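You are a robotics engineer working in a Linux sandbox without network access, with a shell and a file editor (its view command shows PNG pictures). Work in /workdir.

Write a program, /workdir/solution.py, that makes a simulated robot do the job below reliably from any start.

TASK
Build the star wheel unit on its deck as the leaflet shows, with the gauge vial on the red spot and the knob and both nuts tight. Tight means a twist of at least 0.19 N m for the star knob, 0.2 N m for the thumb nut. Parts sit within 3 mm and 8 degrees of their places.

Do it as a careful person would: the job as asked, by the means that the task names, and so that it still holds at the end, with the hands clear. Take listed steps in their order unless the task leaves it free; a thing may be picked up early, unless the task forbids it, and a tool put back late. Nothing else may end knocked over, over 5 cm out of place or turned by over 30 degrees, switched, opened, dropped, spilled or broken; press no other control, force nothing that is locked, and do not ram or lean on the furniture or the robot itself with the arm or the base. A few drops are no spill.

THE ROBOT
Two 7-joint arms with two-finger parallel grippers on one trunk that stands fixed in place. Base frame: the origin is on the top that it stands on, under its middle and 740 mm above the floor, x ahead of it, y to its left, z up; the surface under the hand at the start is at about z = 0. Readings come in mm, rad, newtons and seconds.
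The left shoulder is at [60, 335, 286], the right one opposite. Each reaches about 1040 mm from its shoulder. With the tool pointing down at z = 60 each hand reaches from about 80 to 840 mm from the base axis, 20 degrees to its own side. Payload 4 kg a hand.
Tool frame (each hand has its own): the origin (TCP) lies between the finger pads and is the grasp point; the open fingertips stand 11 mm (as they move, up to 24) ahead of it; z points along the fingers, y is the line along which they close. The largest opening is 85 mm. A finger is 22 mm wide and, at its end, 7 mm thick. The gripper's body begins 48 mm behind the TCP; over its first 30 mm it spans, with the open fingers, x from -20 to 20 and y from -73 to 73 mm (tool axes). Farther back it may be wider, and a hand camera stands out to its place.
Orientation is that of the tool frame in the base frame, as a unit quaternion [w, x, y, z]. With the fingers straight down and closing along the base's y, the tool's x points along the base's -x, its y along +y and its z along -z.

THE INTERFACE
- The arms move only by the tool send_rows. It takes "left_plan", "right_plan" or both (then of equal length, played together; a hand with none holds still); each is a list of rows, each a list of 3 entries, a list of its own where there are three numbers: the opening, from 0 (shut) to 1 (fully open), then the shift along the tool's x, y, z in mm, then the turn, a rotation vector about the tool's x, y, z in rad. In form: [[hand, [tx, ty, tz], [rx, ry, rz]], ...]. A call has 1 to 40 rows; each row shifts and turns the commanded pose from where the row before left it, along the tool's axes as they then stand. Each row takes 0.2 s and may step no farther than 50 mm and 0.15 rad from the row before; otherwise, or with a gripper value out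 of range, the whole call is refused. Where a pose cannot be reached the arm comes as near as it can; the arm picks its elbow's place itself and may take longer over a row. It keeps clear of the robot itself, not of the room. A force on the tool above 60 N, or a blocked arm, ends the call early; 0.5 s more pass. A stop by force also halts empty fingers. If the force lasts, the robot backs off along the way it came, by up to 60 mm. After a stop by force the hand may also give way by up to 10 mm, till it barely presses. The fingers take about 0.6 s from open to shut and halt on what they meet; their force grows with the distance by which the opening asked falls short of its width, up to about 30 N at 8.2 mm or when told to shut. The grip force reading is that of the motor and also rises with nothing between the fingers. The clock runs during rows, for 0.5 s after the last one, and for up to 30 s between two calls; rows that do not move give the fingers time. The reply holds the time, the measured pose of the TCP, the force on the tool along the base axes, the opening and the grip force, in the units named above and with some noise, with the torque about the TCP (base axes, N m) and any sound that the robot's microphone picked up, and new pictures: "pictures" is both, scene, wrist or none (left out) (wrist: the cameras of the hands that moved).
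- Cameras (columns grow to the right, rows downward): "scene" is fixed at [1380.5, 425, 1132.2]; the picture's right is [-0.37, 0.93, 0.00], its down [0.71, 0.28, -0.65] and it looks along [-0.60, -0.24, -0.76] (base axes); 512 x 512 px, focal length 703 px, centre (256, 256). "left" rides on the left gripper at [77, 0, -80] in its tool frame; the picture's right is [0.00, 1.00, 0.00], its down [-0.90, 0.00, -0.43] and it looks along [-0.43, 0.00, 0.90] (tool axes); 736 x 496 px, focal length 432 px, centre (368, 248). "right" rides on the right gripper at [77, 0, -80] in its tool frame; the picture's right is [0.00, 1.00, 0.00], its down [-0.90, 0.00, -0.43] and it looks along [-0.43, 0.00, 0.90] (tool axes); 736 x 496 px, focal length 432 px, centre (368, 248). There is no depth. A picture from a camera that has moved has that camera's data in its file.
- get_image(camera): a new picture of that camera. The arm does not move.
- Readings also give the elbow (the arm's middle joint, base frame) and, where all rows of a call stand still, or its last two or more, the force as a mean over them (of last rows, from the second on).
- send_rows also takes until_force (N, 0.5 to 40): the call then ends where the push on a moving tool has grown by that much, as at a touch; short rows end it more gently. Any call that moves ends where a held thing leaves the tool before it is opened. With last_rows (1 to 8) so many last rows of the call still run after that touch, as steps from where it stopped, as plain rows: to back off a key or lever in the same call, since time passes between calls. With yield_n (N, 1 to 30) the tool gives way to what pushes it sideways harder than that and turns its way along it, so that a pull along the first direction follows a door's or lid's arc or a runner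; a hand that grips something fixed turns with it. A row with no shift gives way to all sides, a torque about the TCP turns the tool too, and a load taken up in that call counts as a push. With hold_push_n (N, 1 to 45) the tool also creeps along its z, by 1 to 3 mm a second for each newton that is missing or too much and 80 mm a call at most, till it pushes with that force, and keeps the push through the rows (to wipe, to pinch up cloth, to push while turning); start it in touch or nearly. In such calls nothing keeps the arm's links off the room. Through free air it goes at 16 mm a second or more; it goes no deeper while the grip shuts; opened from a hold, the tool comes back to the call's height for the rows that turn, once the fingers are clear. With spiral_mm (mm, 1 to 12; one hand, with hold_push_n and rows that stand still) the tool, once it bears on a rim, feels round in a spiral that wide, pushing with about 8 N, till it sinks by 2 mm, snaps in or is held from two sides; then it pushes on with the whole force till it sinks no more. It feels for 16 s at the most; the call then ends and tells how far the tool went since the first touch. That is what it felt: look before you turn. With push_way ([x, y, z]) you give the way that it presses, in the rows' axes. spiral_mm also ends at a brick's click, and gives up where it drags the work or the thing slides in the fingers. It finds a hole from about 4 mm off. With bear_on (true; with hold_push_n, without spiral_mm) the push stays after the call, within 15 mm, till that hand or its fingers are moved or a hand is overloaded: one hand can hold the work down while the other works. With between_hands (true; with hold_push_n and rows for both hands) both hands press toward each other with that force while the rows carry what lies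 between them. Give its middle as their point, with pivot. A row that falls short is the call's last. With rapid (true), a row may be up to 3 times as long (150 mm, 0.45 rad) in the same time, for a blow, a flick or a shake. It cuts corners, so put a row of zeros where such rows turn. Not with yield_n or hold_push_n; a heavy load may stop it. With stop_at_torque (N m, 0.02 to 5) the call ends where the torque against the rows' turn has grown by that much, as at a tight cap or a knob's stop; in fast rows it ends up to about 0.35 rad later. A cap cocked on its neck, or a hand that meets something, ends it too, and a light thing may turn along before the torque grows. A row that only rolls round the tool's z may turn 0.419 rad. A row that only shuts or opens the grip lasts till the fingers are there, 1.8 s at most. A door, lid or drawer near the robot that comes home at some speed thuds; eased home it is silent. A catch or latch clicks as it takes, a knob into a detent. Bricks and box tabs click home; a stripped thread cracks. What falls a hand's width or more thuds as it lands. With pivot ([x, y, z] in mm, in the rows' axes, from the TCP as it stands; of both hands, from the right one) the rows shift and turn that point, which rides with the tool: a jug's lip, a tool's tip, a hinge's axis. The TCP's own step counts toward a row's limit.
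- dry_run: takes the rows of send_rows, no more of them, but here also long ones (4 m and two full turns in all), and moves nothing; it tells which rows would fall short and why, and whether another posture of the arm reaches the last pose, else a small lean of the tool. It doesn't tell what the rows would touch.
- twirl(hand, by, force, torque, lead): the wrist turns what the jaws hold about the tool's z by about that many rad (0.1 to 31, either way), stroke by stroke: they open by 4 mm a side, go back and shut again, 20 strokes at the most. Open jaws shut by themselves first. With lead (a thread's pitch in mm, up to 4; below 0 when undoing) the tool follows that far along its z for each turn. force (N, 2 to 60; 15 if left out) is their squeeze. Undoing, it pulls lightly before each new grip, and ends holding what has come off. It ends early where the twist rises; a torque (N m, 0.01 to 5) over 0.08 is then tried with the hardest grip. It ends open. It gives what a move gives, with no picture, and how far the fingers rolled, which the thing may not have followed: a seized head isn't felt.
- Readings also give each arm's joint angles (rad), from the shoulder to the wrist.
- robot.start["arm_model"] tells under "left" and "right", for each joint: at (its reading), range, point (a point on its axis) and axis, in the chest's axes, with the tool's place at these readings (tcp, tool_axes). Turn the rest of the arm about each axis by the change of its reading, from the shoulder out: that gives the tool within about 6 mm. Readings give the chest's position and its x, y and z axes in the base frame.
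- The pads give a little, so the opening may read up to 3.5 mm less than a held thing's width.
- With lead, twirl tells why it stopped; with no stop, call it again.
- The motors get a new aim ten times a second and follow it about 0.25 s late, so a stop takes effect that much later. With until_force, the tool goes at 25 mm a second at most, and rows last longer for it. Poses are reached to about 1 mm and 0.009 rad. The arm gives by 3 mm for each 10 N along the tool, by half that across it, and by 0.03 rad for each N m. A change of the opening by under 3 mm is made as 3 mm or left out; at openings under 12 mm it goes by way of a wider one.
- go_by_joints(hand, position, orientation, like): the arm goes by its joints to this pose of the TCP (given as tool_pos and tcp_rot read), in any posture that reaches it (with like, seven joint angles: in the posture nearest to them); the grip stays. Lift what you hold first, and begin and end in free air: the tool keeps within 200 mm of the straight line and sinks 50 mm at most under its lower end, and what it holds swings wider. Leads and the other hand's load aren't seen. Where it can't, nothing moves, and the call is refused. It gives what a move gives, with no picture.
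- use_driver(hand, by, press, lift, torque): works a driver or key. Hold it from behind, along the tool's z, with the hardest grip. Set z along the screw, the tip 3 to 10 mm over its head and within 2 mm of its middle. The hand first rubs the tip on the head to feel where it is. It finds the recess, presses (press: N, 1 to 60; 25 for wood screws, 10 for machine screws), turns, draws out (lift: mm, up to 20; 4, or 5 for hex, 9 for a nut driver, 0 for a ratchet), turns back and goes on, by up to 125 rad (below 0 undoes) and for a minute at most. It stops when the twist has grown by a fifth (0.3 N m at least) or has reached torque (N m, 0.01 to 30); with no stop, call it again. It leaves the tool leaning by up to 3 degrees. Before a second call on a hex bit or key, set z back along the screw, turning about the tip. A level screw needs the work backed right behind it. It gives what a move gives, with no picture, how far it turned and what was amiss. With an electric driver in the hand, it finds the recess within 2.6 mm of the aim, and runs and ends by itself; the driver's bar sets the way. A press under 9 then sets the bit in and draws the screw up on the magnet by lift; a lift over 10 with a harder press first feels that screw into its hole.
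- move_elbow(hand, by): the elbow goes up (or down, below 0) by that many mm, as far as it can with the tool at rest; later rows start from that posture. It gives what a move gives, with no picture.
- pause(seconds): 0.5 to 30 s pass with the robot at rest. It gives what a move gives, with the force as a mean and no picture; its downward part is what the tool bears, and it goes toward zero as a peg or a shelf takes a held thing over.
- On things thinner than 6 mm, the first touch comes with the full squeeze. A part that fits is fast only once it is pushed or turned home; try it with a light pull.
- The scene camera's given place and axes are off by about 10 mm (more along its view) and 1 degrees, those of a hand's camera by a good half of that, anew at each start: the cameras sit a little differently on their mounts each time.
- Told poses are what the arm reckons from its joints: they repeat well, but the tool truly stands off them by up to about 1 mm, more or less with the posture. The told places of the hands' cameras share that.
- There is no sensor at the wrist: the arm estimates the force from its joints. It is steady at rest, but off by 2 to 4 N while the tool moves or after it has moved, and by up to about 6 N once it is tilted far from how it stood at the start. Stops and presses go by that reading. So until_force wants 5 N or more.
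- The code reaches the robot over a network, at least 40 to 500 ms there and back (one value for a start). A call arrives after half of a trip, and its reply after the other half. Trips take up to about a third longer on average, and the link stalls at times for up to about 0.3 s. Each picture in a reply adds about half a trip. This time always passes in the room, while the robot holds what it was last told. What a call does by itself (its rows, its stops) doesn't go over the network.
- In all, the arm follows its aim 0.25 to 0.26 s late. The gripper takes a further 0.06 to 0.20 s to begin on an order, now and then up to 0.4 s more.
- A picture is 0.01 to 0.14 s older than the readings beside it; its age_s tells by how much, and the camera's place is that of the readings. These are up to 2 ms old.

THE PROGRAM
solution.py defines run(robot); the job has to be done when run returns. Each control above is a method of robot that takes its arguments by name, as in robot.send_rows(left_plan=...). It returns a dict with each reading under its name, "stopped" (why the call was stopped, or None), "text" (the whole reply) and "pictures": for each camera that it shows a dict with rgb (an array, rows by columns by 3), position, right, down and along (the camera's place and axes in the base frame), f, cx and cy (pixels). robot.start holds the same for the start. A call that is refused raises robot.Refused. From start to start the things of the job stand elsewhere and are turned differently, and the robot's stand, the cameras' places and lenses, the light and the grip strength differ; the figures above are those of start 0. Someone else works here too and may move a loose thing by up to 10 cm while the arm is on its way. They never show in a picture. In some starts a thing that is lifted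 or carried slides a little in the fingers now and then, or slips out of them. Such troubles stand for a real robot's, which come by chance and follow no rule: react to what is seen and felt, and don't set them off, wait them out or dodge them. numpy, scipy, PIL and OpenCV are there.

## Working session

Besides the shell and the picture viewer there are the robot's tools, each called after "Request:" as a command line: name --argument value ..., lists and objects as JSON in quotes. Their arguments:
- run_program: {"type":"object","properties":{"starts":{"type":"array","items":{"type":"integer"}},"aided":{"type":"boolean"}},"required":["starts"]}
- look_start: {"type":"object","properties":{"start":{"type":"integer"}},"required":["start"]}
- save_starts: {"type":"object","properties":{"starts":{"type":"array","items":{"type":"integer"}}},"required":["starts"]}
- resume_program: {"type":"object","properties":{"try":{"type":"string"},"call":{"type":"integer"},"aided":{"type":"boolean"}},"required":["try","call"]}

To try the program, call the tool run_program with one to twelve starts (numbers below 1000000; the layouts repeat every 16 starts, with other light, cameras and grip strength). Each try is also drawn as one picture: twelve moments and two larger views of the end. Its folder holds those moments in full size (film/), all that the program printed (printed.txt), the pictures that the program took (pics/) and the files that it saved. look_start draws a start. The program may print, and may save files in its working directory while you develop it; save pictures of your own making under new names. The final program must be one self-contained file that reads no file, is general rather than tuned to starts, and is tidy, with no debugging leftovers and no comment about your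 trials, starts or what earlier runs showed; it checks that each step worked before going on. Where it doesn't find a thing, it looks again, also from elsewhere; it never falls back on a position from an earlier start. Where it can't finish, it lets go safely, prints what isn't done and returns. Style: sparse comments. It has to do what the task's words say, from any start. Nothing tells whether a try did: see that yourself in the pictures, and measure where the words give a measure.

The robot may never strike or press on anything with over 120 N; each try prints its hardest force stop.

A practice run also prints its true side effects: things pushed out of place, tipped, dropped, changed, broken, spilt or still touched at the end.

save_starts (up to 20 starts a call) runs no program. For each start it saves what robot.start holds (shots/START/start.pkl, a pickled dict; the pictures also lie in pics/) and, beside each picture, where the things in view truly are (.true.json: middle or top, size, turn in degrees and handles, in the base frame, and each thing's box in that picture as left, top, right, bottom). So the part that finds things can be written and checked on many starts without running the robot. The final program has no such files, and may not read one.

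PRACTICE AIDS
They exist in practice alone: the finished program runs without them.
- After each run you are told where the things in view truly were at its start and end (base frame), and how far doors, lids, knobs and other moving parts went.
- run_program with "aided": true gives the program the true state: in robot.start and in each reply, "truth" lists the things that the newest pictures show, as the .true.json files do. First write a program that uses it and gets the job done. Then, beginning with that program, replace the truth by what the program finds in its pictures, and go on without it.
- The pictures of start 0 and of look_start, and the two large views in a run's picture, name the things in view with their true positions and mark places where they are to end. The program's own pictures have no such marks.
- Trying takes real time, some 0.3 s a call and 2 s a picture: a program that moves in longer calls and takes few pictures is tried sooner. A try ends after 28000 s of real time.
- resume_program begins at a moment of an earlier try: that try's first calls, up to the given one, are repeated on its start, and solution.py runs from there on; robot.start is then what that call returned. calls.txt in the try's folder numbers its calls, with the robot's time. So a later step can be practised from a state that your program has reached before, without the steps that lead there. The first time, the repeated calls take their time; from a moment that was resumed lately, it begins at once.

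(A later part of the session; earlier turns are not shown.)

```bash
cd /workdir && cat src/d_arm.py
```

```text
# ---------------------------------------------------------------- the arms

UPPER_ARM, FOREARM, WRIST_TO_TCP, LINK_RADIUS = 420.8, 314.4, 309.5, 52.0
ELBOW_SWING = 100.0     # for each rad that the wrist turns
FULL_OPENING = 85.0


def between(start, goal, step, turn=0.13):
    """Poses along the straight way from start (left out) to goal."""
    spin = Rotation.from_matrix(start[:3, :3].T @ goal[:3, :3]).as_rotvec()
    way = goal[:3, 3] - start[:3, 3]
    count = int(max(1, np.ceil(np.linalg.norm(way) / step), np.ceil(np.linalg.norm(spin) / turn)))
    return [frame(start[:3, 3] + way * k, start[:3, :3] @ Rotation.from_rotvec(spin * k).as_matrix())
            for k in np.arange(1, count + 1) / count]


class Arm:
    def __init__(self, robot, side):
        self.robot, self.side = robot, side
        self.sign = 1 if side == "left" else -1
        self.shoulder = np.array(robot.start["chest position"]) + (*robot.start["arm_model"][side]["point"][0][:2], 0)
        self.parking = frame(self.shoulder + (470, 0, 165), aim(0, 0.3))
        self.grip = FULL_OPENING
        self.take(robot.start)
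        self.goal = self.pose
        self.mount = inverse(self.pose) @ camera_pose(robot.start["pictures"][side])
        self.deck = self.hold = None

    def take(self, reply):
        self.reply = reply
        w, x, y, z = reply[self.side + "_tcp_rot"]
        self.pose = frame(reply[self.side + "_tool_pos"], Rotation.from_quat([x, y, z, w]).as_matrix())
        self.opening = reply[self.side + "_opening"]
        self.force = np.array(reply.get(self.side + "_mean force", reply[self.side + "_ft_force"]))
        self.joints = np.array(reply[self.side + "_joint angles"])
        self.elbow = np.array(reply[self.side + "_elbow"])
        return reply

    def bearing(self, point):
        return np.arctan2(*(point[:2] - self.shoulder[:2])[::-1])

    def posture(self, pose):
        """Joint angles with the elbow on top, how well they keep off their limits, the elbow and the wrist."""
        wrist = pose[:3, 3] - WRIST_TO_TCP * pose[:3, 2]
        way = wrist - self.shoulder
        length, bearing = np.linalg.norm(way), self.bearing(wrist)
        bend = np.arccos(np.clip((length ** 2 - UPPER_ARM ** 2 - FOREARM ** 2) / (2 * UPPER_ARM * FOREARM), -1, 1))
        lean = np.arccos(way[2] / length) - np.arctan2(FOREARM * np.sin(bend), UPPER_ARM + FOREARM * np.cos(bend))
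        rest = (rot_z(bearing) @ rot_y(lean + bend)).T @ pose[:3, :3] @ rot_z(PI)
        swing, nod = np.arctan2(rest[1, 2], rest[0, 2]), np.arccos(np.clip(rest[2, 2], -1, 1))
        roll = np.arctan2(rest[2, 1], -rest[2, 0])
        joints = np.array([-bearing * self.sign, lean, 0, bend, swing * self.sign, nod, roll * self.sign])
        slack = min(lean - 0.02, (724 - length) / 100, 2.44 - bend, 2.0 - abs(swing), nod - 0.18, 1.95 - nod,
                    2.6 - abs(roll), 2.2 - abs(bearing))
        return joints, slack, self.shoulder + rot_z(bearing) @ rot_y(lean) @ UP * UPPER_ARM, wrist

    def link_spheres(self, pose):
        """Spheres round the links, wider at the elbow, which swings aside as the tool rolls."""
        _, _, elbow, wrist = self.posture(pose)
        along = np.linspace(0, 1, 7)[:, None]
        centres = np.vstack([wrist + along[1:] * (elbow - wrist), elbow + along[1:-2] * (self.shoulder - elbow)])
        return np.c_[centres, LINK_RADIUS + 25 * np.r_[along[1:], 1 - along[1:-2]]]

    def elbow_astray(self):
        return np.linalg.norm(self.elbow - self.posture(self.pose)[2])

    def centre_elbow(self):
        for _ in range(3):
            if self.elbow_astray() > 25:
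                self.take(self.robot.move_elbow(hand=self.side, by=150))

    def go_by_joints(self, pose):
        x, y, z, w = Rotation.from_matrix(pose[:3, :3]).as_quat()
        self.take(self.robot.go_by_joints(hand=self.side, position=pose[:3, 3].tolist(), orientation=[w, x, y, z],
                                          like=self.posture(pose)[0].tolist()))
        self.goal = self.pose

    def follow(self, poses, **options):
        """Sends the poses as rows, and tells whether they all ran."""
        for first in range(0, len(poses), 40):
            rows = []
            for pose in poses[first:first + 40]:
                step = inverse(self.goal) @ pose
                rows.append([float(np.clip(self.grip / FULL_OPENING, 0, 1)), step[:3, 3].tolist(),
                             Rotation.from_matrix(step[:3, :3]).as_rotvec().tolist()])
                self.goal = pose
            reply = self.take(self.robot.send_rows(**{self.side + "_plan": rows}, **options))
            arrived = not reply["stopped"] and np.linalg.norm(self.pose[:3, 3] - self.goal[:3, 3]) < 4.5
            if not arrived:
                self.goal = self.pose
            if self.hold and self.opening < self.hold.kind.width - 6:
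                part, self.hold = self.hold.part, None
                raise part.lose(self.pose[:3, 3], "slipped out of the fingers")
            if not arrived:
                return False
        return True

    def move(self, goal, step=25, **options):
        return self.follow(between(self.goal, goal, step), **options)

    def settle(self, goal, step=25):
        """Moves to goal and takes out what the arm falls short by."""
        arrived = self.move(goal, step)
        for _ in range(3):
            miss = inverse(self.pose) @ goal
            if np.linalg.norm(miss[:3, 3]) < 0.45 and Rotation.from_matrix(miss[:3, :3]).magnitude() < 0.006:
                break
            self.goal = self.pose
            arrived = self.move(goal)
        return arrived

    def feel_in(self):
        """Presses down and feels round in a spiral till the held part sinks in."""
        self.follow([self.goal] * 3, hold_push_n=7, spiral_mm=4, push_way=(-self.goal[2, :3]).tolist())

    def unroll(self):
        """Rolls the tool back to the middle of its range."""
        guess = -1.3 * self.sign * self.joints[6]
        turn = guess + wrap(-self.sign * self.posture(self.pose)[0][6] - guess)
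        return self.follow([self.goal @ flat(yaw=turn * k) for k in np.linspace(0, 1, int(abs(turn) / 0.3) + 2)[1:]])

        self.grip = opening
        self.follow([self.goal])

    def twirl(self, by, force, torque, lead):
        """Turns what stands between the fingers, and tells whether the twist rose to that torque."""
        reply = self.take(self.robot.twirl(hand=self.side, by=by, force=force, torque=torque, lead=lead))
        self.goal, self.grip = self.pose, self.opening
        return "twist" in (reply["stopped"] or "")

    def shape(self):
        """Spheres round the hand and what it holds."""
        if self.hold:
            return np.vstack([hand_spheres(self.opening), load_spheres(self.hold.kind, self.hold.pose)])
        return np.vstack([hand_spheres(self.opening), hand_spheres(self.grip)])

    def look(self):
        self.follow([self.goal], pictures="wrist")
        return View(self.reply["pictures"][self.side], self.pose, self.mount, self.opening)


class Room:
    """What is known to stand around, and ways through it for one arm while the other is parked."""

    def __init__(self, arms):
        self.arms = arms
        self.deck = self.leaflet = self.ground = None
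        self.parts, self.obstacles = [], []

    def posts(self):
        """The shaft and the studs, as upright cylinders."""
        if self.deck is None:
            return []
        shaft = self.deck[:2, 3]
        return ([(*shaft, 11, 0, DECK_TOP + 66), (*shaft, 5, 0, DECK_TOP + SHAFT_TOP)] +
                [(*apply(self.deck, (*stud, 0))[:2], 5, 0, DECK_TOP + STUD_TOP) for stud in STUDS])

    def cylinders(self, leave_out, wary=False):
        rows = [(0, 0, 75, 0, 900), (-60, 0, 90, 0, 900)] + [(*arm.shoulder[:2], 52, 0, 240) for arm in self.arms]
        rows += self.posts() + self.obstacles
        for part in self.parts:
            if part not in leave_out:
                rows += list(part.cylinders())
                if wary and part.kind is VIAL and not part.fitted:
                    rows.append((*part.pose[:2, 3], 115, 0, VIAL.height))
        return np.array(rows, float)

    def blockers(self, part):
        """What may hide the part from a camera."""
        return self.cylinders([part])[4:] + (0, 0, -1, 1, -1)

    def part_on(self, seat):
        return next((part for part in self.parts if part.fitted and part.kind is seat.kind
                     and apart(part.pose, self.deck @ seat.pose) < 10), None)

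    def done(self, seat):
        part = self.part_on(seat)
        return part is not None and (part.tight or not part.kind.pitch)

    def over_deck(self, point):
        x, y, _ = apply(inverse(self.deck), point)
        return DECK_BOX[0] < x < DECK_BOX[1] and DECK_BOX[2] < y < DECK_BOX[3]

    def off_wall(self, points):
        """The least distance to the wall, which stands behind the leaflet and behind both shoulders."""
        if self.leaflet is None:
            return np.full(np.shape(points)[:-1], 1000.0)
        to_leaflet = inverse(self.leaflet)
        behind = max([LEAFLET_DEPTH + 30] + [100 - apply(to_leaflet, arm.shoulder)[0] for arm in self.arms])
        return apply(to_leaflet, points)[..., 0] + behind

    def gaps(self, spheres, arm, leave_out=(), wary=False):
        """For each sphere, the distance to the nearest thing above the bench."""
        centres, radii = spheres[:, :3], spheres[:, 3]
        posts = self.cylinders(leave_out, wary)
        out = np.hypot(centres[:, :1] - posts[:, 0], centres[:, 1:2] - posts[:, 1]) - posts[:, 2]
        over = np.maximum(centres[:, 2:] - posts[:, 4], posts[:, 3] - centres[:, 2:])
        gaps = [(np.hypot(np.maximum(out, 0), np.maximum(over, 0)) + np.minimum(np.maximum(out, over), 0)).min(1)]
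        if self.deck is not None:
            x, y, z = apply(inverse(self.deck), centres).T
            out = [np.maximum(DECK_BOX[0] - x, x - DECK_BOX[1]), np.abs(y) - DECK_BOX[3], z]
            gaps.append(np.linalg.norm(np.maximum(out, 0), axis=0))
        if self.leaflet is not None:
            x, y, z = apply(inverse(self.leaflet), centres).T
            face = (x * LEAFLET_TOP + z * LEAFLET_RUN) / np.hypot(LEAFLET_TOP, LEAFLET_RUN)
            out = [np.maximum(face, z - LEAFLET_TOP), np.abs(y) - LEAFLET_HALF]
            gaps += [np.linalg.norm(np.maximum(out, 0), axis=0) - 6, self.off_wall(centres)]
        for other in self.arms:
            if other is not arm:
                hand = hand_spheres(FULL_OPENING)[::3]
                body = np.vstack([np.c_[apply(other.parking, hand[:, :3]), hand[:, 3] + 25],
                                  other.link_spheres(other.parking)])
                gaps.append((np.linalg.norm(centres[:, None] - body[:, :3], axis=2) - body[:, 3] - 20).min(1))
        return np.min(gaps, 0) - radii

    def clearance(self, arm, poses, shape, leave_out=(), wary=False, floor=False):
        """The least gap round the arm and its shape at these poses; far below 0 where one is out of reach."""
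        spheres = []
        for pose in poses:
            if arm.posture(pose)[1] < 0:
                return -1000.0
            spheres += [np.c_[apply(pose, shape[:, :3]), shape[:, 3]], arm.link_spheres(pose)]
        spheres = np.vstack(spheres)
        gap = self.gaps(spheres, arm, leave_out, wary).min()
        return min(gap, (spheres[:, 2] - spheres[:, 3]).min() - 30) if floor else gap

    def route(self, arm, start, goal, shape, leave_out=()):
        """Legs of a clear way from start to goal: up, round the shoulder, and down. None if there is none."""
        def cylindrical(pose):
            heading, tilt = heading_and_tilt(pose)
            bearing = arm.bearing(pose[:3, 3])
            return np.array([bearing, np.hypot(*(pose[:2, 3] - arm.shoulder[:2])), pose[2, 3], wrap(heading - bearing), tilt])

        def cartesian(bearing, radius, z, turn, tilt):
            return frame((*(arm.shoulder[:2] + polar(radius, bearing)), z), aim(bearing + turn, tilt))

        def swing(a, b, bow):
            one, two = cylindrical(a), cylindrical(b)
            spans = np.abs(two - one) * (max(one[1], two[1]), 1, 1, 200, 200)
            count = int(np.hypot(np.linalg.norm(spans), 2 * bow) / 28) + 1
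            poses = [a] + [cartesian(*(one + k * (two - one) + (0, bow * np.sin(PI * k), 0, 0, 0)))
                           for k in np.arange(1, count) / count] + [b]
            return [pose for pair in zip(poses, poses[1:]) for pose in between(*pair, 45, 0.145)]

        ends = min(4, *(self.clearance(arm, [pose], shape, leave_out) - 1 for pose in (start, goal)))
        best, best_gap = None, 1.5
        for wary in (True, False):
            for bow in (0, -70, 70, -150):
                for height in (0, *range(60, 200, 15), *range(200, 460, 40)):
                    if 0 < height <= min(start[2, 3], goal[2, 3]):
                        continue
                    a, b = (shifted(pose, UP * max(0, height - pose[2, 3])) for pose in (start, goal))
                    legs = [between(start, a, 30), swing(a, b, bow), between(b, goal, 25)]
                    gap = self.clearance(arm, legs[1], shape, leave_out, wary, floor=True)
                    if gap > best_gap and self.clearance(arm, legs[0] + legs[2], shape, leave_out) >= ends:
                        best, best_gap = legs, gap + 0.5
                        if gap >= 14:
                            return legs
        return best

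    def viewpoint(self, arm, target, distance, turns=(0, 0.5, -0.5, 1, -1, 1.6, -1.6), tilts=(0.45, 0.25, 0.65, 0, 0.85, -0.2)):
        """A clear pose of the tool from which its camera looks at target; None if there is none."""
        shape = hand_spheres(FULL_OPENING)
        for tilt in tilts:
            for turn in turns:
                axes = frame(rotation=aim(arm.bearing(target) + turn, tilt))
                camera = axes @ arm.mount
                pose = shifted(axes, target - distance * camera[:3, 2] - camera[:3, 3])
                if self.clearance(arm, [pose], shape, floor=True) > 20:
                    return pose
        return None


# ---------------------------------------------------------------- grasps

TILTS = (0, 0.26, -0.26, 0.5, -0.5, 0.7, 0.85, 0.97, 1.08)
RIGHTING_TILTS = np.arange(-0.78, 1.1, 0.13)
SIDES = {GUIDE: (PI / 2, PI), KNOB: (0, PI / 7)}        # first heading that suits the outline, and the step to the next
KEYED = {GUIDE: 2 * PI, WHITE: PI / 2, BLUE: PI / 2}    # turn between the ways in which the part fits
LIFT = 40.0


def grasp_pose(kind, point, heading, tilt):
    """The tool's pose for holding a part whose grip point stands at point."""
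    axes = aim(heading, tilt)
    side = 1 if tilt >= 0 else -1
    corner = axes @ (-11 * side, 0, tip_ahead(kind.width))
    inward = rot_z(heading)[:, 0] * side * 11 * max(0, 1 - abs(tilt) / 0.6)
    return frame(point + UP * kind.grip_z - inward - corner, axes)


def lowest_corner(pose, kind):
    """The height of the fingertips' lowest corner."""
    return apply(pose, [(x, 0, tip_ahead(kind.width)) for x in (-11, 11)])[:, 2].min()


def pinch_pose(part, heading, tilt):
    """The tool's pose for holding a part that lies on its side or stands on its head."""
    kind, axes = part.kind, aim(heading, tilt)
    pose = frame(part.pinch - axes[:, 2] * (tip_ahead(kind.width) - 6), axes)
    pose = shifted(pose, part.pose[:3, 2] * max(0, kind.grip_z - lowest_corner(inverse(part.pose) @ pose, kind)))
    return shifted(pose, UP * max(0, part.grip_point[2] + 1.8 - lowest_corner(pose, kind)))


def load_spheres(kind, held):
    """Points over the underside and round the top of a part in the hand, as spheres."""
    points = []
    for x, y, radius, bottom, top in kind.solids:
        for r in np.arange(radius, 0, -14):
            rim = arc(r, count=max(4, int(r / 2.5)), centre=(x, y))[:, :2]
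            points += [np.c_[rim, np.full(len(rim), z)] for z in ((bottom, top) if r == radius else (bottom,))]
    points = apply(held, np.vstack(points))
    return np.c_[points, np.zeros(len(points))]


@dataclass(eq=False)
class Seat:
    """A place for a part, in the deck's frame, and the height from which it is lowered there."""
    kind: Kind
    pose: np.ndarray
    entry: float
    on_bench: bool = False
    lean: float = 0

    @property
    def rise(self):
        return self.entry - self.pose[2, 3]


def seats_in_order():
    def on_shaft(kind, z):
        return [Seat(kind, flat(z=z), SHAFT_TOP)]

    def on_studs(kind, z):
        return [Seat(kind, flat(*stud, z), STUD_TOP) for stud in STUDS]

    return [on_shaft(COLLAR, 0), on_shaft(WHITE, 10), on_shaft(SPACER, 32), on_shaft(BLUE, 46), on_studs(SLEEVE, 0),
            [Seat(GUIDE, flat(z=22), STUD_TOP)], on_studs(NUT, 34), [Seat(VIAL, flat(*SPOT), 56)],
            on_shaft(DISC, 68), on_shaft(KNOB, 78)]


@dataclass
class Plan:
    arm: Arm
    part: Part
    seat: Seat
    heading: float
    tilt: float
    spare: float            # by how much the opening exceeds the part's width
    cost: float = 0
    target: np.ndarray = None

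    def grasp(self):
        """The tool's pose on the part as it now stands."""
        part, heading = self.part, self.heading
        if not part.upright:
            heading += wrap(part.axis_heading - heading, PI) * part.lying
            return pinch_pose(part, heading, self.tilt)
        if part.kind in SIDES:
            first, step = SIDES[part.kind]
            heading += wrap(yaw_of(part.pose) + first - heading, step)
        return grasp_pose(part.kind, part.grip_point, heading, self.tilt)

    def hover(self):
        grasp = self.grasp()
        return shifted(grasp, UP * (self.part.cylinders()[:, 4].max() + 22 - lowest_corner(grasp, self.part.kind)))


class Planner:
    """Chooses the hand and the grasp that take a part to a place."""

    def __init__(self, room):
        self.room = room

    def strain(self, arm, poses, opening, part, least, ample):
        """How unwelcome these poses are, by their gaps and joint limits; infinite if they won't do."""
        slack = min(arm.posture(pose)[1] for pose in poses)
        shape = hand_spheres(opening)
        low = apply(poses[0], shape[:, :3])[:, 2] - shape[:, 3]
        if slack < 0 or low[shape[:, 3] > 8].min() < 9 + least:
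            return np.inf
        gap = self.room.clearance(arm, poses, shape, [part])
        if gap < least:
            return np.inf
        joints, _, elbow, _ = arm.posture(poses[0])
        cramped = max(0, 1 - self.room.off_wall(elbow) / 400)
        return 2 * max(0, 1 - gap / ample) + 3 * max(0, 0.25 - slack) + 0.1 * joints[6] ** 2 + 2 * cramped

    def pick_strain(self, plan, least=1.0):
        poses = [plan.grasp(), plan.hover(), shifted(plan.grasp(), UP * LIFT)]
        strain = self.strain(plan.arm, poses, plan.part.kind.width + plan.spare, plan.part, least, 14)
        return strain + max(1.6 * plan.tilt, -3.5 * plan.tilt)

    def place_strain(self, arm, part, held, seat, target, least):
        release = target @ inverse(held)
        poses = [shifted(release, UP * z) for z in (3, 3 + seat.rise / 2, seat.rise + 12)]
        if seat.on_bench:
            load = load_spheres(part.kind, target)
            if self.room.gaps(load, arm, [part]).min() < 22:
                return np.inf
        elif part.kind.pitch:
            if self.room.off_wall(arm.posture(release)[2]) < LINK_RADIUS + 2.2 * ELBOW_SWING:
                return np.inf
            poses += [poses[0] @ flat(yaw=turn) for turn in (-0.8, 0.8)]
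        return self.strain(arm, poses, part.kind.width + 7, part, least, 14 if seat.on_bench else 5)

    def placing(self, arm, part, held, seat, least=1.0):
        """The least strain of letting go of a part so held at its seat, and the part's pose there."""
        home = arm.deck @ seat.pose
        if part.kind in KEYED and not seat.on_bench:
            targets = [home @ flat(yaw=turn) for turn in np.arange(0, 6, KEYED[part.kind])]
        else:
            spin = -heading_and_tilt(inverse(held))[0]
            targets = [home @ flat(yaw=k * PI / 12) @ resting(part.kind, lean, spin)
                       for lean in {seat.lean, -seat.lean} for k in range(24)]
        return min(((self.place_strain(arm, part, held, seat, target, least), target) for target in targets),
                   key=lambda item: item[0])

    def grasps(self, arm, part, seat, spare):
        kind = part.kind
        tilts = (0,) if kind.pitch and not seat.on_bench else TILTS[:3] if kind is GUIDE else TILTS
        first, step = SIDES.get(kind, (arm.bearing(part.grip_point) - yaw_of(part.pose), PI / 12))
        first += yaw_of(part.pose)
        if not part.upright:
            tilts, first, step = RIGHTING_TILTS, part.axis_heading, PI if part.lying else PI / 6
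        plans = [Plan(arm, part, seat, first + turn, tilt, spare) for tilt in tilts for turn in np.arange(0, 6.2, step)]
        if part.lying:
            plans = [plan for plan in plans if plan.grasp()[:3, 2] @ part.pose[:3, 2] < 0.05]
        for plan in plans:
            plan.cost = self.pick_strain(plan)
        return [plan for plan in plans if np.isfinite(plan.cost)]

    def direct(self, part, seat, spare=16):
        """The best plan that takes the part straight to the seat, or None."""
        best, known = None, {}
        for plan in sorted((plan for arm in self.room.arms for plan in self.grasps(arm, part, seat, spare)),
                           key=lambda plan: plan.cost):
            if best and plan.cost >= best.cost:
                break
            held = inverse(plan.grasp()) @ part.pose
            key = plan.arm, plan.tilt, plan.heading if part.kind.period or part.lying else 0
            if key not in known:
                known[key] = self.placing(plan.arm, part, held, seat)
            strain, plan.target = known[key]
            plan.cost += strain
            if plan.cost < (best.cost if best else np.inf):
                best = plan
        return best

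    def free_seats(self, kind):
        """Places on the bench within the ground that the parts took up, the freest and nearest to the deck first."""
        room = self.room
        places = np.mgrid[-300:301:40, -440:441:40].reshape(2, -1).T.astype(float)
        points = apply(room.deck, np.c_[places, np.full(len(places), -DECK_TOP)])
        inside = np.array([cv2.pointPolygonTest(room.ground, point[:2], True) > 0 for point in points])
        gaps = room.gaps(np.c_[points, np.full(len(points), kind.solids[0][2])], None)
        merit = np.minimum(gaps, 70) - 0.1 * np.hypot(*places.T)
        return [Seat(kind, flat(*places[i], -DECK_TOP), 15 - DECK_TOP, on_bench=True)
                for i in np.argsort(-merit) if inside[i] and gaps[i] > 25]

    def relay(self, part, seat, spare):
        """A plan that puts the part down where a hand can take it on to its seat, or None."""
        for stop in self.free_seats(part.kind)[:12]:
            plan = self.direct(part, stop, spare)
            if plan and self.direct(Part(part.kind, plan.target), seat):
                return plan
        return None

    def standing(self, part, stops):
        """A plan that stands the part upright at one of these stops, or None."""
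        for spare in (16, 8):
            for stop in stops:
                plan = self.direct(part, stop, spare)
                if plan:
                    return plan
        return None

    def righting(self, part):
        """A plan that stands a tumbled part up, or else lays it down where that can be done."""
        stops = self.free_seats(part.kind)[:30:2]
        plan = part.lying and self.standing(part, stops)
        if plan:
            return plan
        for spare in (16, 8):
            for stop in stops:
                plan = self.direct(part, replace(stop, lean=PI / 2), spare)
                if plan and self.standing(Part(part.kind, plan.target), stops[:5]):
                    return plan
        raise Trouble("no hand can stand the %s up" % part.kind.name)

    def choose(self, seats):
        """The plan for the first of these seats, with the part that suits it best."""
        parts = [part for part in self.room.parts if part.kind is seats[0].kind and not part.fitted]
        for part in parts:
            if not part.upright:
                return self.righting(part)
        options = [[(part, self.direct(part, seat)) for part, seat in zip(order, seats)] for order in permutations(parts)]
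        part, plan = min(options, key=lambda option: sum(plan.cost if plan else 20 for _, plan in option))[0]
        seat = seats[0]
        plan = plan or self.direct(part, seat, 8) or self.relay(part, seat, 16) or self.relay(part, seat, 8)
        if plan is None:
            raise Trouble("no hand can take the %s to its place" % part.kind.name)
        return plan
```

```bash
cd /workdir && cat src/e_job.py
```

```text
# ---------------------------------------------------------------- the job

# Turn and tilt of the hand, the camera's distance, and how far to the left of the deck's middle it looks.
CALIBRATION_VIEWS = ((0, 0.45, 340, 0), (-0.7, 0.6, 270, 70), (-1.4, 0, 245, -60), (0, 0, 250, 80), (0, 0, 250, -80),
                     (1.4, 0, 245, 60), (0.7, 0.6, 270, -70))
# Places to look at, in the deck's frame: a first round, and a second for what is missing or in doubt.
SURVEYS = (((130, 330), (-130, 330), (20, 40), (190, -40), (130, -280), (-90, -280)),
           ((-220, -300), (0, -400), (220, -380), (230, -150), (230, 170), (220, 400), (0, 300), (-220, 220), (-170, 0)))
LIKE_ENOUGH = 0.58
RUN_DOWN_TORQUE, FINAL_TORQUE, PROOF_TORQUE = 0.28, 0.5, 0.24


class Job:
    def __init__(self, robot):
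        self.robot = robot
        self.arms = [Arm(robot, "left"), Arm(robot, "right")]
        self.room = Room(self.arms)
        self.planner = Planner(self.room)
        self.active = None
        self.tight = {}

    # ------------------------------------------------ getting about

    def travel(self, arm, goal):
        held = [arm.hold.part] if arm.hold else []
        for _ in range(3):
            legs = self.room.route(arm, arm.goal, goal, arm.shape(), held)
            if legs is None:
                arm.move(shifted(arm.goal, UP * np.clip(300 - arm.goal[2, 3], 0, 50)), 10, until_force=10)
                continue
            poses = []
            for leg in legs:
                if not np.allclose(leg[-1], poses[-1] if poses else arm.goal):
                    poses += leg + leg[-1:]
            if self.sweep(arm, poses or [goal]):
                return
            arm.centre_elbow()
        raise Trouble("the %s hand found no clear way" % arm.side)

    def sweep(self, arm, poses):
        """Follows the poses in stretches short enough to keep the swinging elbow off the wall."""
        while poses:
            postures = [arm.posture(pose) for pose in [arm.pose] + poses]
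            gaps = self.room.off_wall(np.array([posture[2] for posture in postures])) - LINK_RADIUS
            astray = gaps[0] + LINK_RADIUS - self.room.off_wall(arm.elbow)
            if arm.elbow_astray() > 110 or astray > 0.3 * gaps.min():
                arm.centre_elbow()
                astray = gaps[0] + LINK_RADIUS - self.room.off_wall(arm.elbow)
            wrist = np.array([posture[0][[0, 4, 6]] for posture in postures])
            swings = ELBOW_SWING * np.abs(wrist - wrist[0]).sum(1)
            count = max(2, np.cumprod(gaps - astray - swings > 10)[1:].sum())
            if not arm.follow(poses[:count]):
                return False
            poses = poses[count:]
        return True

    def use(self, arm):
        """Parks the other hand."""
        if self.active not in (None, arm):
            self.park(self.active)
        self.active = arm

    def park(self, arm):
        self.travel(arm, arm.parking)
        arm.centre_elbow()

    def unfold(self):
        for arm in self.arms:
            arm.move(shifted(arm.goal, UP * max(0, 380 - arm.goal[2, 3])))
            arm.go_by_joints(arm.parking)

    def look_at(self, target, distance, arms=None, **choice):
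        for arm in arms or sorted(self.arms, key=lambda arm: np.linalg.norm(target - arm.shoulder) - 120 * (arm is self.active)):
            pose = self.room.viewpoint(arm, target, distance, **choice)
            if pose is not None:
                self.use(arm)
                arm.grip = FULL_OPENING
                try:
                    self.travel(arm, pose)
                except Trouble:
                    continue
                return arm.look()
        return None

    # ------------------------------------------------ finding the way round the bench

    def find_bench(self):
        views = [View(self.robot.start["pictures"]["scene"])]
        self.unfold()
        views += [arm.look() for arm in self.arms]
        views.append(View(self.robot.get_image(camera="scene")["pictures"]["scene"]))
        deck, score = max((find_deck(view) for view in views), key=lambda found: found[1])
        for arm in self.arms:
            if score < 0.55:
                arm.move(frame(arm.shoulder + (380, -180 * arm.sign, 70), aim(-0.4 * arm.sign, 0.4)), 40)
                views.append(arm.look())
                deck, score = find_deck(views[-1])
                arm.move(arm.parking, 40)
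        if score < 0.55:
            raise Trouble("the deck was not found")
        self.room.deck = deck
        self.room.leaflet, score = find_leaflet(views, deck)
        if score < 0.4:
            raise Trouble("the leaflet was not found")

    def calibrate(self, arm):
        views, sightings = [], []
        for lift in (0, 50):
            for turn, tilt, distance, aside in CALIBRATION_VIEWS:
                middle = apply(self.room.deck, (25, 0, 0))
                target = middle + rot_z(arm.bearing(middle) + turn)[:, 1] * aside
                view = self.look_at(target, distance + lift, [arm], turns=(turn, 0.7 * turn), tilts=(tilt, tilt + 0.2, tilt - 0.2))
                if view is not None:
                    views.append(view)
                    deck, score = find_deck(view, self.room.deck)
                    if score > 0.35:
                        sightings.append((view, deck))
                        if arm is self.arms[0] and len(sightings) == 1:
                            self.room.deck = deck
            if len(sightings) >= 4:
                mount, deck, agreement = calibrate(arm.mount, views, sightings)
                if agreement > 0.55:
                    arm.mount, arm.deck = mount, deck
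                    self.room.deck = deck
                    return
        raise Trouble("the %s camera could not be set against the deck" % arm.side)

    # ------------------------------------------------ finding the parts

    def mask(self, view, leave_out=(), deck=True, leaflet=True):
        """Hides what is known to be something else."""
        room = self.room
        view.unmask()
        if deck:
            view.hide(apply(room.deck, [(x, y, z) for x in DECK_BOX[:2] for y in DECK_BOX[2:] for z in (0, -DECK_TOP)]))
        if leaflet:
            view.hide(apply(room.leaflet, [(x, y, z) for y in (-LEAFLET_HALF, LEAFLET_HALF)
                                           for x, z in ((0, 0), (-LEAFLET_RUN, LEAFLET_TOP), (-LEAFLET_DEPTH, 0))]))
        hide_cylinders(view, room.posts())
        for part in room.parts:
            if part not in leave_out and not part.lost:
                hide_cylinders(view, part.cylinders())
        return view

    def survey(self, places):
        views = [self.look_at(apply(self.room.deck, (*place, -DECK_TOP)), 450) for place in places]
        return [view for view in views if view is not None]

    def take_stock(self):
        room, views = self.room, []
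        for places, leniency in zip(SURVEYS, (0, 0.12)):
            views += self.survey(places)
            leaflet, score = find_leaflet(views, room.deck)
            if score > 0.3:
                room.leaflet = leaflet
            for kind, count in STOCK.items():
                count -= sum(part.kind is kind for part in room.parts)
                if count:
                    found = find_parts([self.mask(view) for view in views], kind, apply(room.deck, (0, 0, -DECK_TOP)), 540)
                    room.parts += [part for part in found[:count] if part.score > kind.sure - leniency]
            if len(room.parts) == sum(STOCK.values()):
                break
        missing = [kind.name for kind, count in STOCK.items() if sum(part.kind is kind for part in room.parts) < count]
        if missing:
            raise Trouble("not found: " + ", ".join(missing))
        room.ground = cv2.convexHull(np.array([part.grip_point[:2] for part in room.parts], np.float32))

    def candidates(self, kind, views, centre, half):
        """What looks like a stray part of this kind, on the bench or on the deck, the likeliest first."""
        found = []
        for on_deck in (False, True):
            masked = [self.mask(view, deck=not on_deck) for view in views]
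            level = np.r_[centre[:2], self.room.deck[2, 3] - (0 if on_deck else DECK_TOP)]
            parts = find_parts(masked, kind, level, half)[:2]
            if kind.leans:
                places = [(masked, part.grip_point) for part in parts]
                places += [([view], place) for view in masked for place in busy_places(view, kind, level, half)]
                parts = [identify(some, kind, place) for some, place in places if self.room.over_deck(place) == on_deck]
            found += [part for part in parts if self.room.over_deck(part.grip_point) == on_deck]
        return sorted(found, key=lambda part: -part.score)

    def inspect(self, guess):
        """Looks at a candidate from above and from the side, and gives what it turns out to be."""
        kind, place = guess.kind, np.r_[guess.middle[:2], guess.grip_point[2]]
        views = [self.look_at(guess.middle, 230 if kind.leans else 300, **choice)
                 for choice in ({}, dict(turns=(0.8, -0.8, 0.3, -0.3), tilts=(0.1, 0.8, 0.25, 0.65)))]
        views = [self.mask(view, deck=not self.room.over_deck(place)) for view in views if view]
        found = find_parts(views, kind, place, 20, guesses=[guess.pose] * guess.upright)
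        likest = identify(views, kind, place) if kind.leans else Part(kind, guess.pose)
        if found and likest.upright and found[0].score - kind.sure > likest.score - LIKE_ENOUGH:
            return found[0], found[0].score - kind.sure
        return likest, likest.score - LIKE_ENOUGH

    def seek(self, part):
        """Finds a part again that was moved or has slipped: close by first, then all over the bench."""
        near, refuted, best = part.grip_point, [], (None, -1)
        rounds = [(turn, tilt, None) for turn, tilt in ((0, 0.45), (1.0, 0.1), (-1.0, 0.8))]
        rounds += [(0, 0, places[i:i + 3]) for places in SURVEYS for i in range(0, len(places), 3)]
        for number, (turn, tilt, places) in enumerate(rounds, 1):
            if places:
                guesses = self.candidates(part.kind, self.survey(places), self.room.deck[:3, 3], 540)
            else:
                view = self.look_at(near, 320, turns=(turn, 0.6 * turn, turn + 0.5, turn - 0.5), tilts=(tilt, 0.45, 0.65, 0.25, 0.85))
                guesses = self.candidates(part.kind, [view] if view else [], near, 170)
            for guess in guesses[:4]:
                if guess.score > 0.45 and all(np.linalg.norm(guess.middle - place) > 15 for place in refuted):
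                    part.pose = guess.pose
                    best = max(best, self.inspect(guess), key=lambda found: found[1])
                    refuted.append(guess.middle)
                    if best[1] > 0:
                        break
            if best[1] > (-0.2 if number == len(rounds) else -0.05 if number >= 3 else 0):
                part.pose, part.lost = best[0].pose, False
                return
        raise Trouble("the %s was not found again" % part.kind.name)

    # ------------------------------------------------ picking and placing

    def close_look(self, arm, part):
        """Measures the part from just above it, and gives how far it stands from where it was thought to be."""
        before, view = part.grip_point, self.mask(arm.look(), [part], deck=False, leaflet=False)
        found = [other for other in find_parts([view], part.kind, before, 40, 0.3, [part.pose])
                 if other.score > part.kind.sure - (0.3 if np.linalg.norm(other.grip_point - before) < 7 else 0.1)]
        if not found:
            raise part.lose(before, "is not where it was")
        part.pose = found[0].pose
        return np.linalg.norm(part.grip_point - before)

    def fetch(self, plan):
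        arm, part, kind = plan.arm, plan.part, plan.part.kind
        self.use(arm)
        arm.grip = kind.width + plan.spare
        self.travel(arm, plan.hover())
        for looks in range(5):
            moved = self.close_look(arm, part) if part.upright else 0
            if moved > 10 or not np.isfinite(self.planner.pick_strain(plan, least=-1)):
                raise Trouble("the %s has been moved" % kind.name)
            arm.settle(plan.hover())
            if looks and moved < 1.5:
                break
        grasp = plan.grasp()
        arm.move(grasp, 5, until_force=8)
        short = arm.pose[2, 3] - grasp[2, 3]
        if short < 2:
            arm.settle(grasp)
        if short < 0.7 * (kind.height - kind.grip_z):
            arm.set_grip(0)
            if abs(arm.opening - kind.width) < 3.5:
                arm.hold = Hold(arm.look(), part)
                arm.move(shifted(arm.goal, UP * LIFT), 12)
                if short >= 2 and not plan.seat.on_bench:
                    raise Trouble("the %s lay askew" % kind.name)
                return
        arm.set_grip(kind.width + plan.spare)
        arm.move(shifted(arm.goal, UP * LIFT), 10)
        raise part.lose(part.grip_point, "was missed")

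    def check_hold(self, arm, seat, target):
        """Looks how the part lies in the fingers, and whether it can still go to its seat like that."""
        hold = arm.hold
        if hold.update(arm.look(), self.room.blockers(hold.part)) < 0.35 and not seat.on_bench:
            raise Trouble("the %s can't be made out in the fingers" % hold.kind.name)
        release = target @ inverse(hold.pose)
        if hold.kind.pitch and not seat.on_bench and (apart(release, target) > 1.8 or PI - lean_of(release) > 0.05):
            raise Trouble("the %s is off the wrist's axis" % hold.kind.name)
        if not np.isfinite(self.planner.place_strain(arm, hold.part, hold.pose, seat, target, -2)):
            raise Trouble("the %s has slid in the fingers" % hold.kind.name)

    def lower(self, arm, seat, target):
        """Lowers the held part till it rests on its seat, or on the start of its thread."""
        hold, kind, start = arm.hold, arm.hold.kind, seat.rise + 4
        allowed = 8 if seat.on_bench else {NUT: seat.rise - 2.5, KNOB: seat.rise + 2}.get(kind, 5)

        def above(pose, z):
            return shifted(pose, UP * z) @ inverse(hold.pose)

        def height():
            return (arm.pose @ hold.pose)[2, 3] - target[2, 3]

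        self.check_hold(arm, seat, target)
        if kind is VIAL and not seat.on_bench:
            # It passes the upper wheel farther out and enters that pocket from the side.
            outside = shifted(target, 10 * arm.deck[:3, 0])
            arm.settle(above(outside, start))
            if arm.move(above(outside, 40), 4, until_force=8):
                arm.move(above(target, 40), 2, until_force=8)
                start = 3 if arm.move(above(target, 3), 4, until_force=8) else height() + 4
        for turn in (0, 0.02, -0.02, 0.045, -0.045):
            turn *= {WHITE: 1, BLUE: 1, GUIDE: 0.5}.get(kind, 0)
            aimed = target @ flat(kind.grip_x, yaw=turn) @ flat(-kind.grip_x)
            arm.settle(above(aimed, start))
            arm.move(above(aimed, -2.5), 4, until_force=8)
            if height() > allowed and not seat.on_bench:
                arm.feel_in()
            if height() < allowed:
                return
            if seat.on_bench:
                self.room.obstacles.append((*target[:2, 3], 30, 0, height()))
                break
            start = min(height(), seat.rise) + 4
            arm.move(shifted(arm.goal, UP * 6), 3)
            self.check_hold(arm, seat, target)
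        arm.move(shifted(arm.goal, UP * max(0, seat.rise + 14 - height())), 4, until_force=12)
        raise Trouble("the %s did not go down to its place" % kind.name)

    def place(self, arm, seat):
        part, kind = arm.hold.part, arm.hold.kind
        strain, target = self.planner.placing(arm, part, arm.hold.pose, seat, least=-1)
        if not np.isfinite(strain):
            raise Trouble("the %s is held the wrong way for its place" % kind.name)
        if kind is VIAL and not seat.on_bench:
            target[:2, 3] = self.pocket(arm)
        try:
            self.travel(arm, shifted(target, UP * (seat.rise + 10)) @ inverse(arm.hold.pose))
            self.lower(arm, seat, target)
        except Trouble:
            if not part.lost or seat.on_bench or apart(part.pose, target) > 10:
                raise
            # It slipped out right over its seat, and may have dropped onto it.
            part.pose, part.fitted, part.lost = target, True, False
            arm.move(shifted(arm.goal, UP * LIFT), 10)
            return self.confirm(arm, part)
        arm.move(arm.pose)
        arm.hold = None
        part.lost = seat.lean > 0 or not part.upright
        part.pose, part.fitted = target, not seat.on_bench
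        if kind.pitch and part.fitted:
            return self.screw_down(arm, part)
        arm.set_grip(kind.width + (16 if seat.on_bench else 7))
        arm.move(shifted(arm.goal, UP * (seat.rise + 25)), 10)
        if part.fitted:
            self.confirm(arm, part)

    def pocket(self, arm):
        """The middle of the lower wheel's pocket over the red spot."""
        wheel = next(part for part in self.room.parts if part.kind is WHITE)
        turn = np.clip(wrap(yaw_of(wheel.pose) - yaw_of(arm.deck), WHITE.period), -0.025, 0.025)
        return apply(arm.deck @ flat(yaw=turn), (SPOT[0] - 0.3, 0, 0))[:2]

    def on_seat(self, view, part):
        """How high over its seat the picture shows a fitted part; None if it is not there."""
        kind = part.kind
        turns = np.linspace(0, kind.period, 12, endpoint=False) if kind is KNOB else (0,)
        heights = np.arange(-2, 15, 0.5) if kind.pitch else (0,)
        poses = np.array([part.pose @ flat(0, 0, z, turn) for z in heights for turn in turns])
        start = poses[edge_agreement(view, poses, level_edges(kind.layers[0][0], kind.height), 2).argmax()]
        pose, share = fit_part([view], kind, start, ON_SEAT, blockers=self.room.blockers(part))
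        if share < 0.45 or abs(pose[2, 3] - start[2, 3]) > 7:
            return None
        part.pose = part.pose @ flat(yaw=yaw_of(inverse(part.pose) @ pose))
        return pose[2, 3] - part.pose[2, 3]

    def confirm(self, arm, part):
        """Makes sure by a picture that the part is on its seat."""
        view = arm.look()
        for turn in (0.8, -0.8, None):
            if view is not None and self.on_seat(view, part) is not None:
                return
            if turn is not None:
                view = self.look_at(part.grip_point + UP * part.kind.height, 200, turns=(turn, 0.5 * turn), tilts=(0.65, 0.45))
        raise part.lose(part.grip_point, "is not on its seat")

    def put_aside(self, arm):
        """Sets down what the hand holds on a free part of the bench."""
        hold = arm.hold
        for lean in (0, *hold.kind.leans):
            for seat in self.planner.free_seats(hold.kind)[:25]:
                seat.lean = lean
                if np.isfinite(self.planner.placing(arm, hold.part, hold.pose, seat)[0]):
                    return self.place(arm, seat)
        raise Trouble("there is no room to put the %s down" % hold.kind.name)

    # ------------------------------------------------ threads

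    def centre_on(self, arm, part):
        """Sets the open fingers round a nut or the knob, and gives how far that has still to go down."""
        height = self.on_seat(arm.look(), part)
        if height is None:
            arm.move(shifted(arm.goal, UP * LIFT), 10)
            raise part.lose(part.grip_point, "is not on its thread")
        heading = heading_and_tilt(arm.pose)[0]
        grasp = grasp_pose(part.kind, part.grip_point + UP * (max(height, 0) + 0.5), heading, 0)
        if arm.pose[2, 3] > grasp[2, 3] + 10:
            arm.settle(shifted(grasp, UP * (arm.pose[2, 3] - grasp[2, 3])))
            if not arm.move(grasp, 5, until_force=8):
                arm.move(shifted(arm.goal, UP * LIFT), 10)
                raise Trouble("the fingers did not get round the %s" % part.kind.name)
        arm.settle(grasp)
        return height

    def twirl(self, arm, part, by, force, torque):
        """Turns a nut or the knob; tells whether the twist stopped it, and how high it then stands."""
        stopped = arm.twirl(by, force, torque, np.copysign(part.kind.pitch, by))
        arm.set_grip(part.kind.width + 12)
        arm.unroll()
        return stopped, self.centre_on(arm, part)

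    def run_down(self, arm, part):
        """Turns a nut or the knob down its thread, and tells whether it got to the end."""
        _, height = self.twirl(arm, part, 7, 20, RUN_DOWN_TORQUE)
        for _ in range(8):
            before = height
            stopped, height = self.twirl(arm, part, 31, 20, RUN_DOWN_TORQUE)
            if stopped or before - height < 1.5:
                if height < 2.5:
                    return True
                # It has not caught the thread well: back a little, press it on, and try again.
                self.twirl(arm, part, -3, 20, FINAL_TORQUE)
                arm.set_grip(0)
                arm.move(shifted(arm.goal, -3 * UP), 1, until_force=8)
        return False

    def screw_down(self, arm, part, height=np.inf):
        """Runs the nut or knob between the fingers down, tightens it, proves that with a new grip, and leaves it."""
        part.tight = False
        if height < 2.5 or self.run_down(arm, part):
            for _ in range(4):
                self.twirl(arm, part, 6, 60, FINAL_TORQUE)
                stopped, height = self.twirl(arm, part, 1.5, 20, PROOF_TORQUE)
                part.tight = stopped and height < 2.5
                if part.tight:
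                    break
        arm.set_grip(part.kind.width + 12)
        arm.move(shifted(arm.goal, UP * 35), 10)
        if not part.tight:
            raise Trouble("the %s did not get tight" % part.kind.name)

    def tighten(self, seat):
        """Goes back to a nut or the knob on its thread and screws it down."""
        part = self.room.part_on(seat)
        held = inverse(grasp_pose(part.kind, np.zeros(3), 0, 0))
        strain, target, arm = min(((*self.planner.placing(arm, part, held, seat, least=-1), arm) for arm in self.arms),
                                  key=lambda option: option[0] - (option[2] is self.active))
        if not np.isfinite(strain):
            raise Trouble("no hand can reach the %s" % part.kind.name)
        self.use(arm)
        arm.grip = part.kind.width + 12
        self.travel(arm, shifted(target, UP * 40) @ inverse(held))
        self.screw_down(arm, part, self.centre_on(arm, part))

    # ------------------------------------------------ the whole

    def fill(self, seats):
        """Puts a part on the first of these seats, and tightens it if it has a thread; tries anew after a trouble."""
        seat = seats[0]
        for _ in range(16):
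            if self.room.done(seat):
                return
            for part in self.room.parts:
                if part.lost:
                    self.seek(part)
            try:
                if self.active and self.active.hold:
                    self.put_aside(self.active)
                elif self.room.part_on(seat):
                    self.tighten(seat)
                else:
                    plan = self.planner.choose(seats)
                    self.fetch(plan)
                    self.place(plan.arm, plan.seat)
            except Trouble as trouble:
                print("Trying again:", trouble)
        if not self.room.part_on(seat):
            raise Trouble("the %s could not be put in its place" % seat.kind.name)

    def build(self):
        self.find_bench()
        for arm in self.arms:
            self.calibrate(arm)
        self.take_stock()
        for seats in seats_in_order():
            for i in range(len(seats)):
                self.fill(seats[i:])
            if seats[0].kind is NUT:
                # The second nut may have eased the first.
                self.room.part_on(seats[0]).tight = False
                self.fill(seats[:1])
        self.use(None)

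    def let_go(self):
        """Sets down what is held and takes the hand away."""
        arm = self.active
        if arm and arm.hold:
            with suppress(Trouble):
                self.put_aside(arm)
        if arm and arm.hold:
            arm.hold = None
            arm.move(shifted(arm.goal, -UP * arm.goal[2, 3]), 5, until_force=8)
        if arm:
            arm.set_grip(min(arm.opening + 12, FULL_OPENING))
            arm.move(shifted(arm.goal, UP * LIFT), 10, until_force=12)
            self.park(arm)


def run(robot):
    job = Job(robot)
    try:
        job.build()
    except (Trouble, robot.Refused) as trouble:
        print("Stopped:", trouble)
        with suppress(Trouble, robot.Refused):
            job.let_go()
    left = [("tightening the " if job.room.part_on(seat) else "fitting the ") + seat.kind.name
            for seats in seats_in_order() for seat in seats if not job.room.done(seat)]
    print("Not done: " + ", ".join(left) if left else "The star wheel unit is built.")
```

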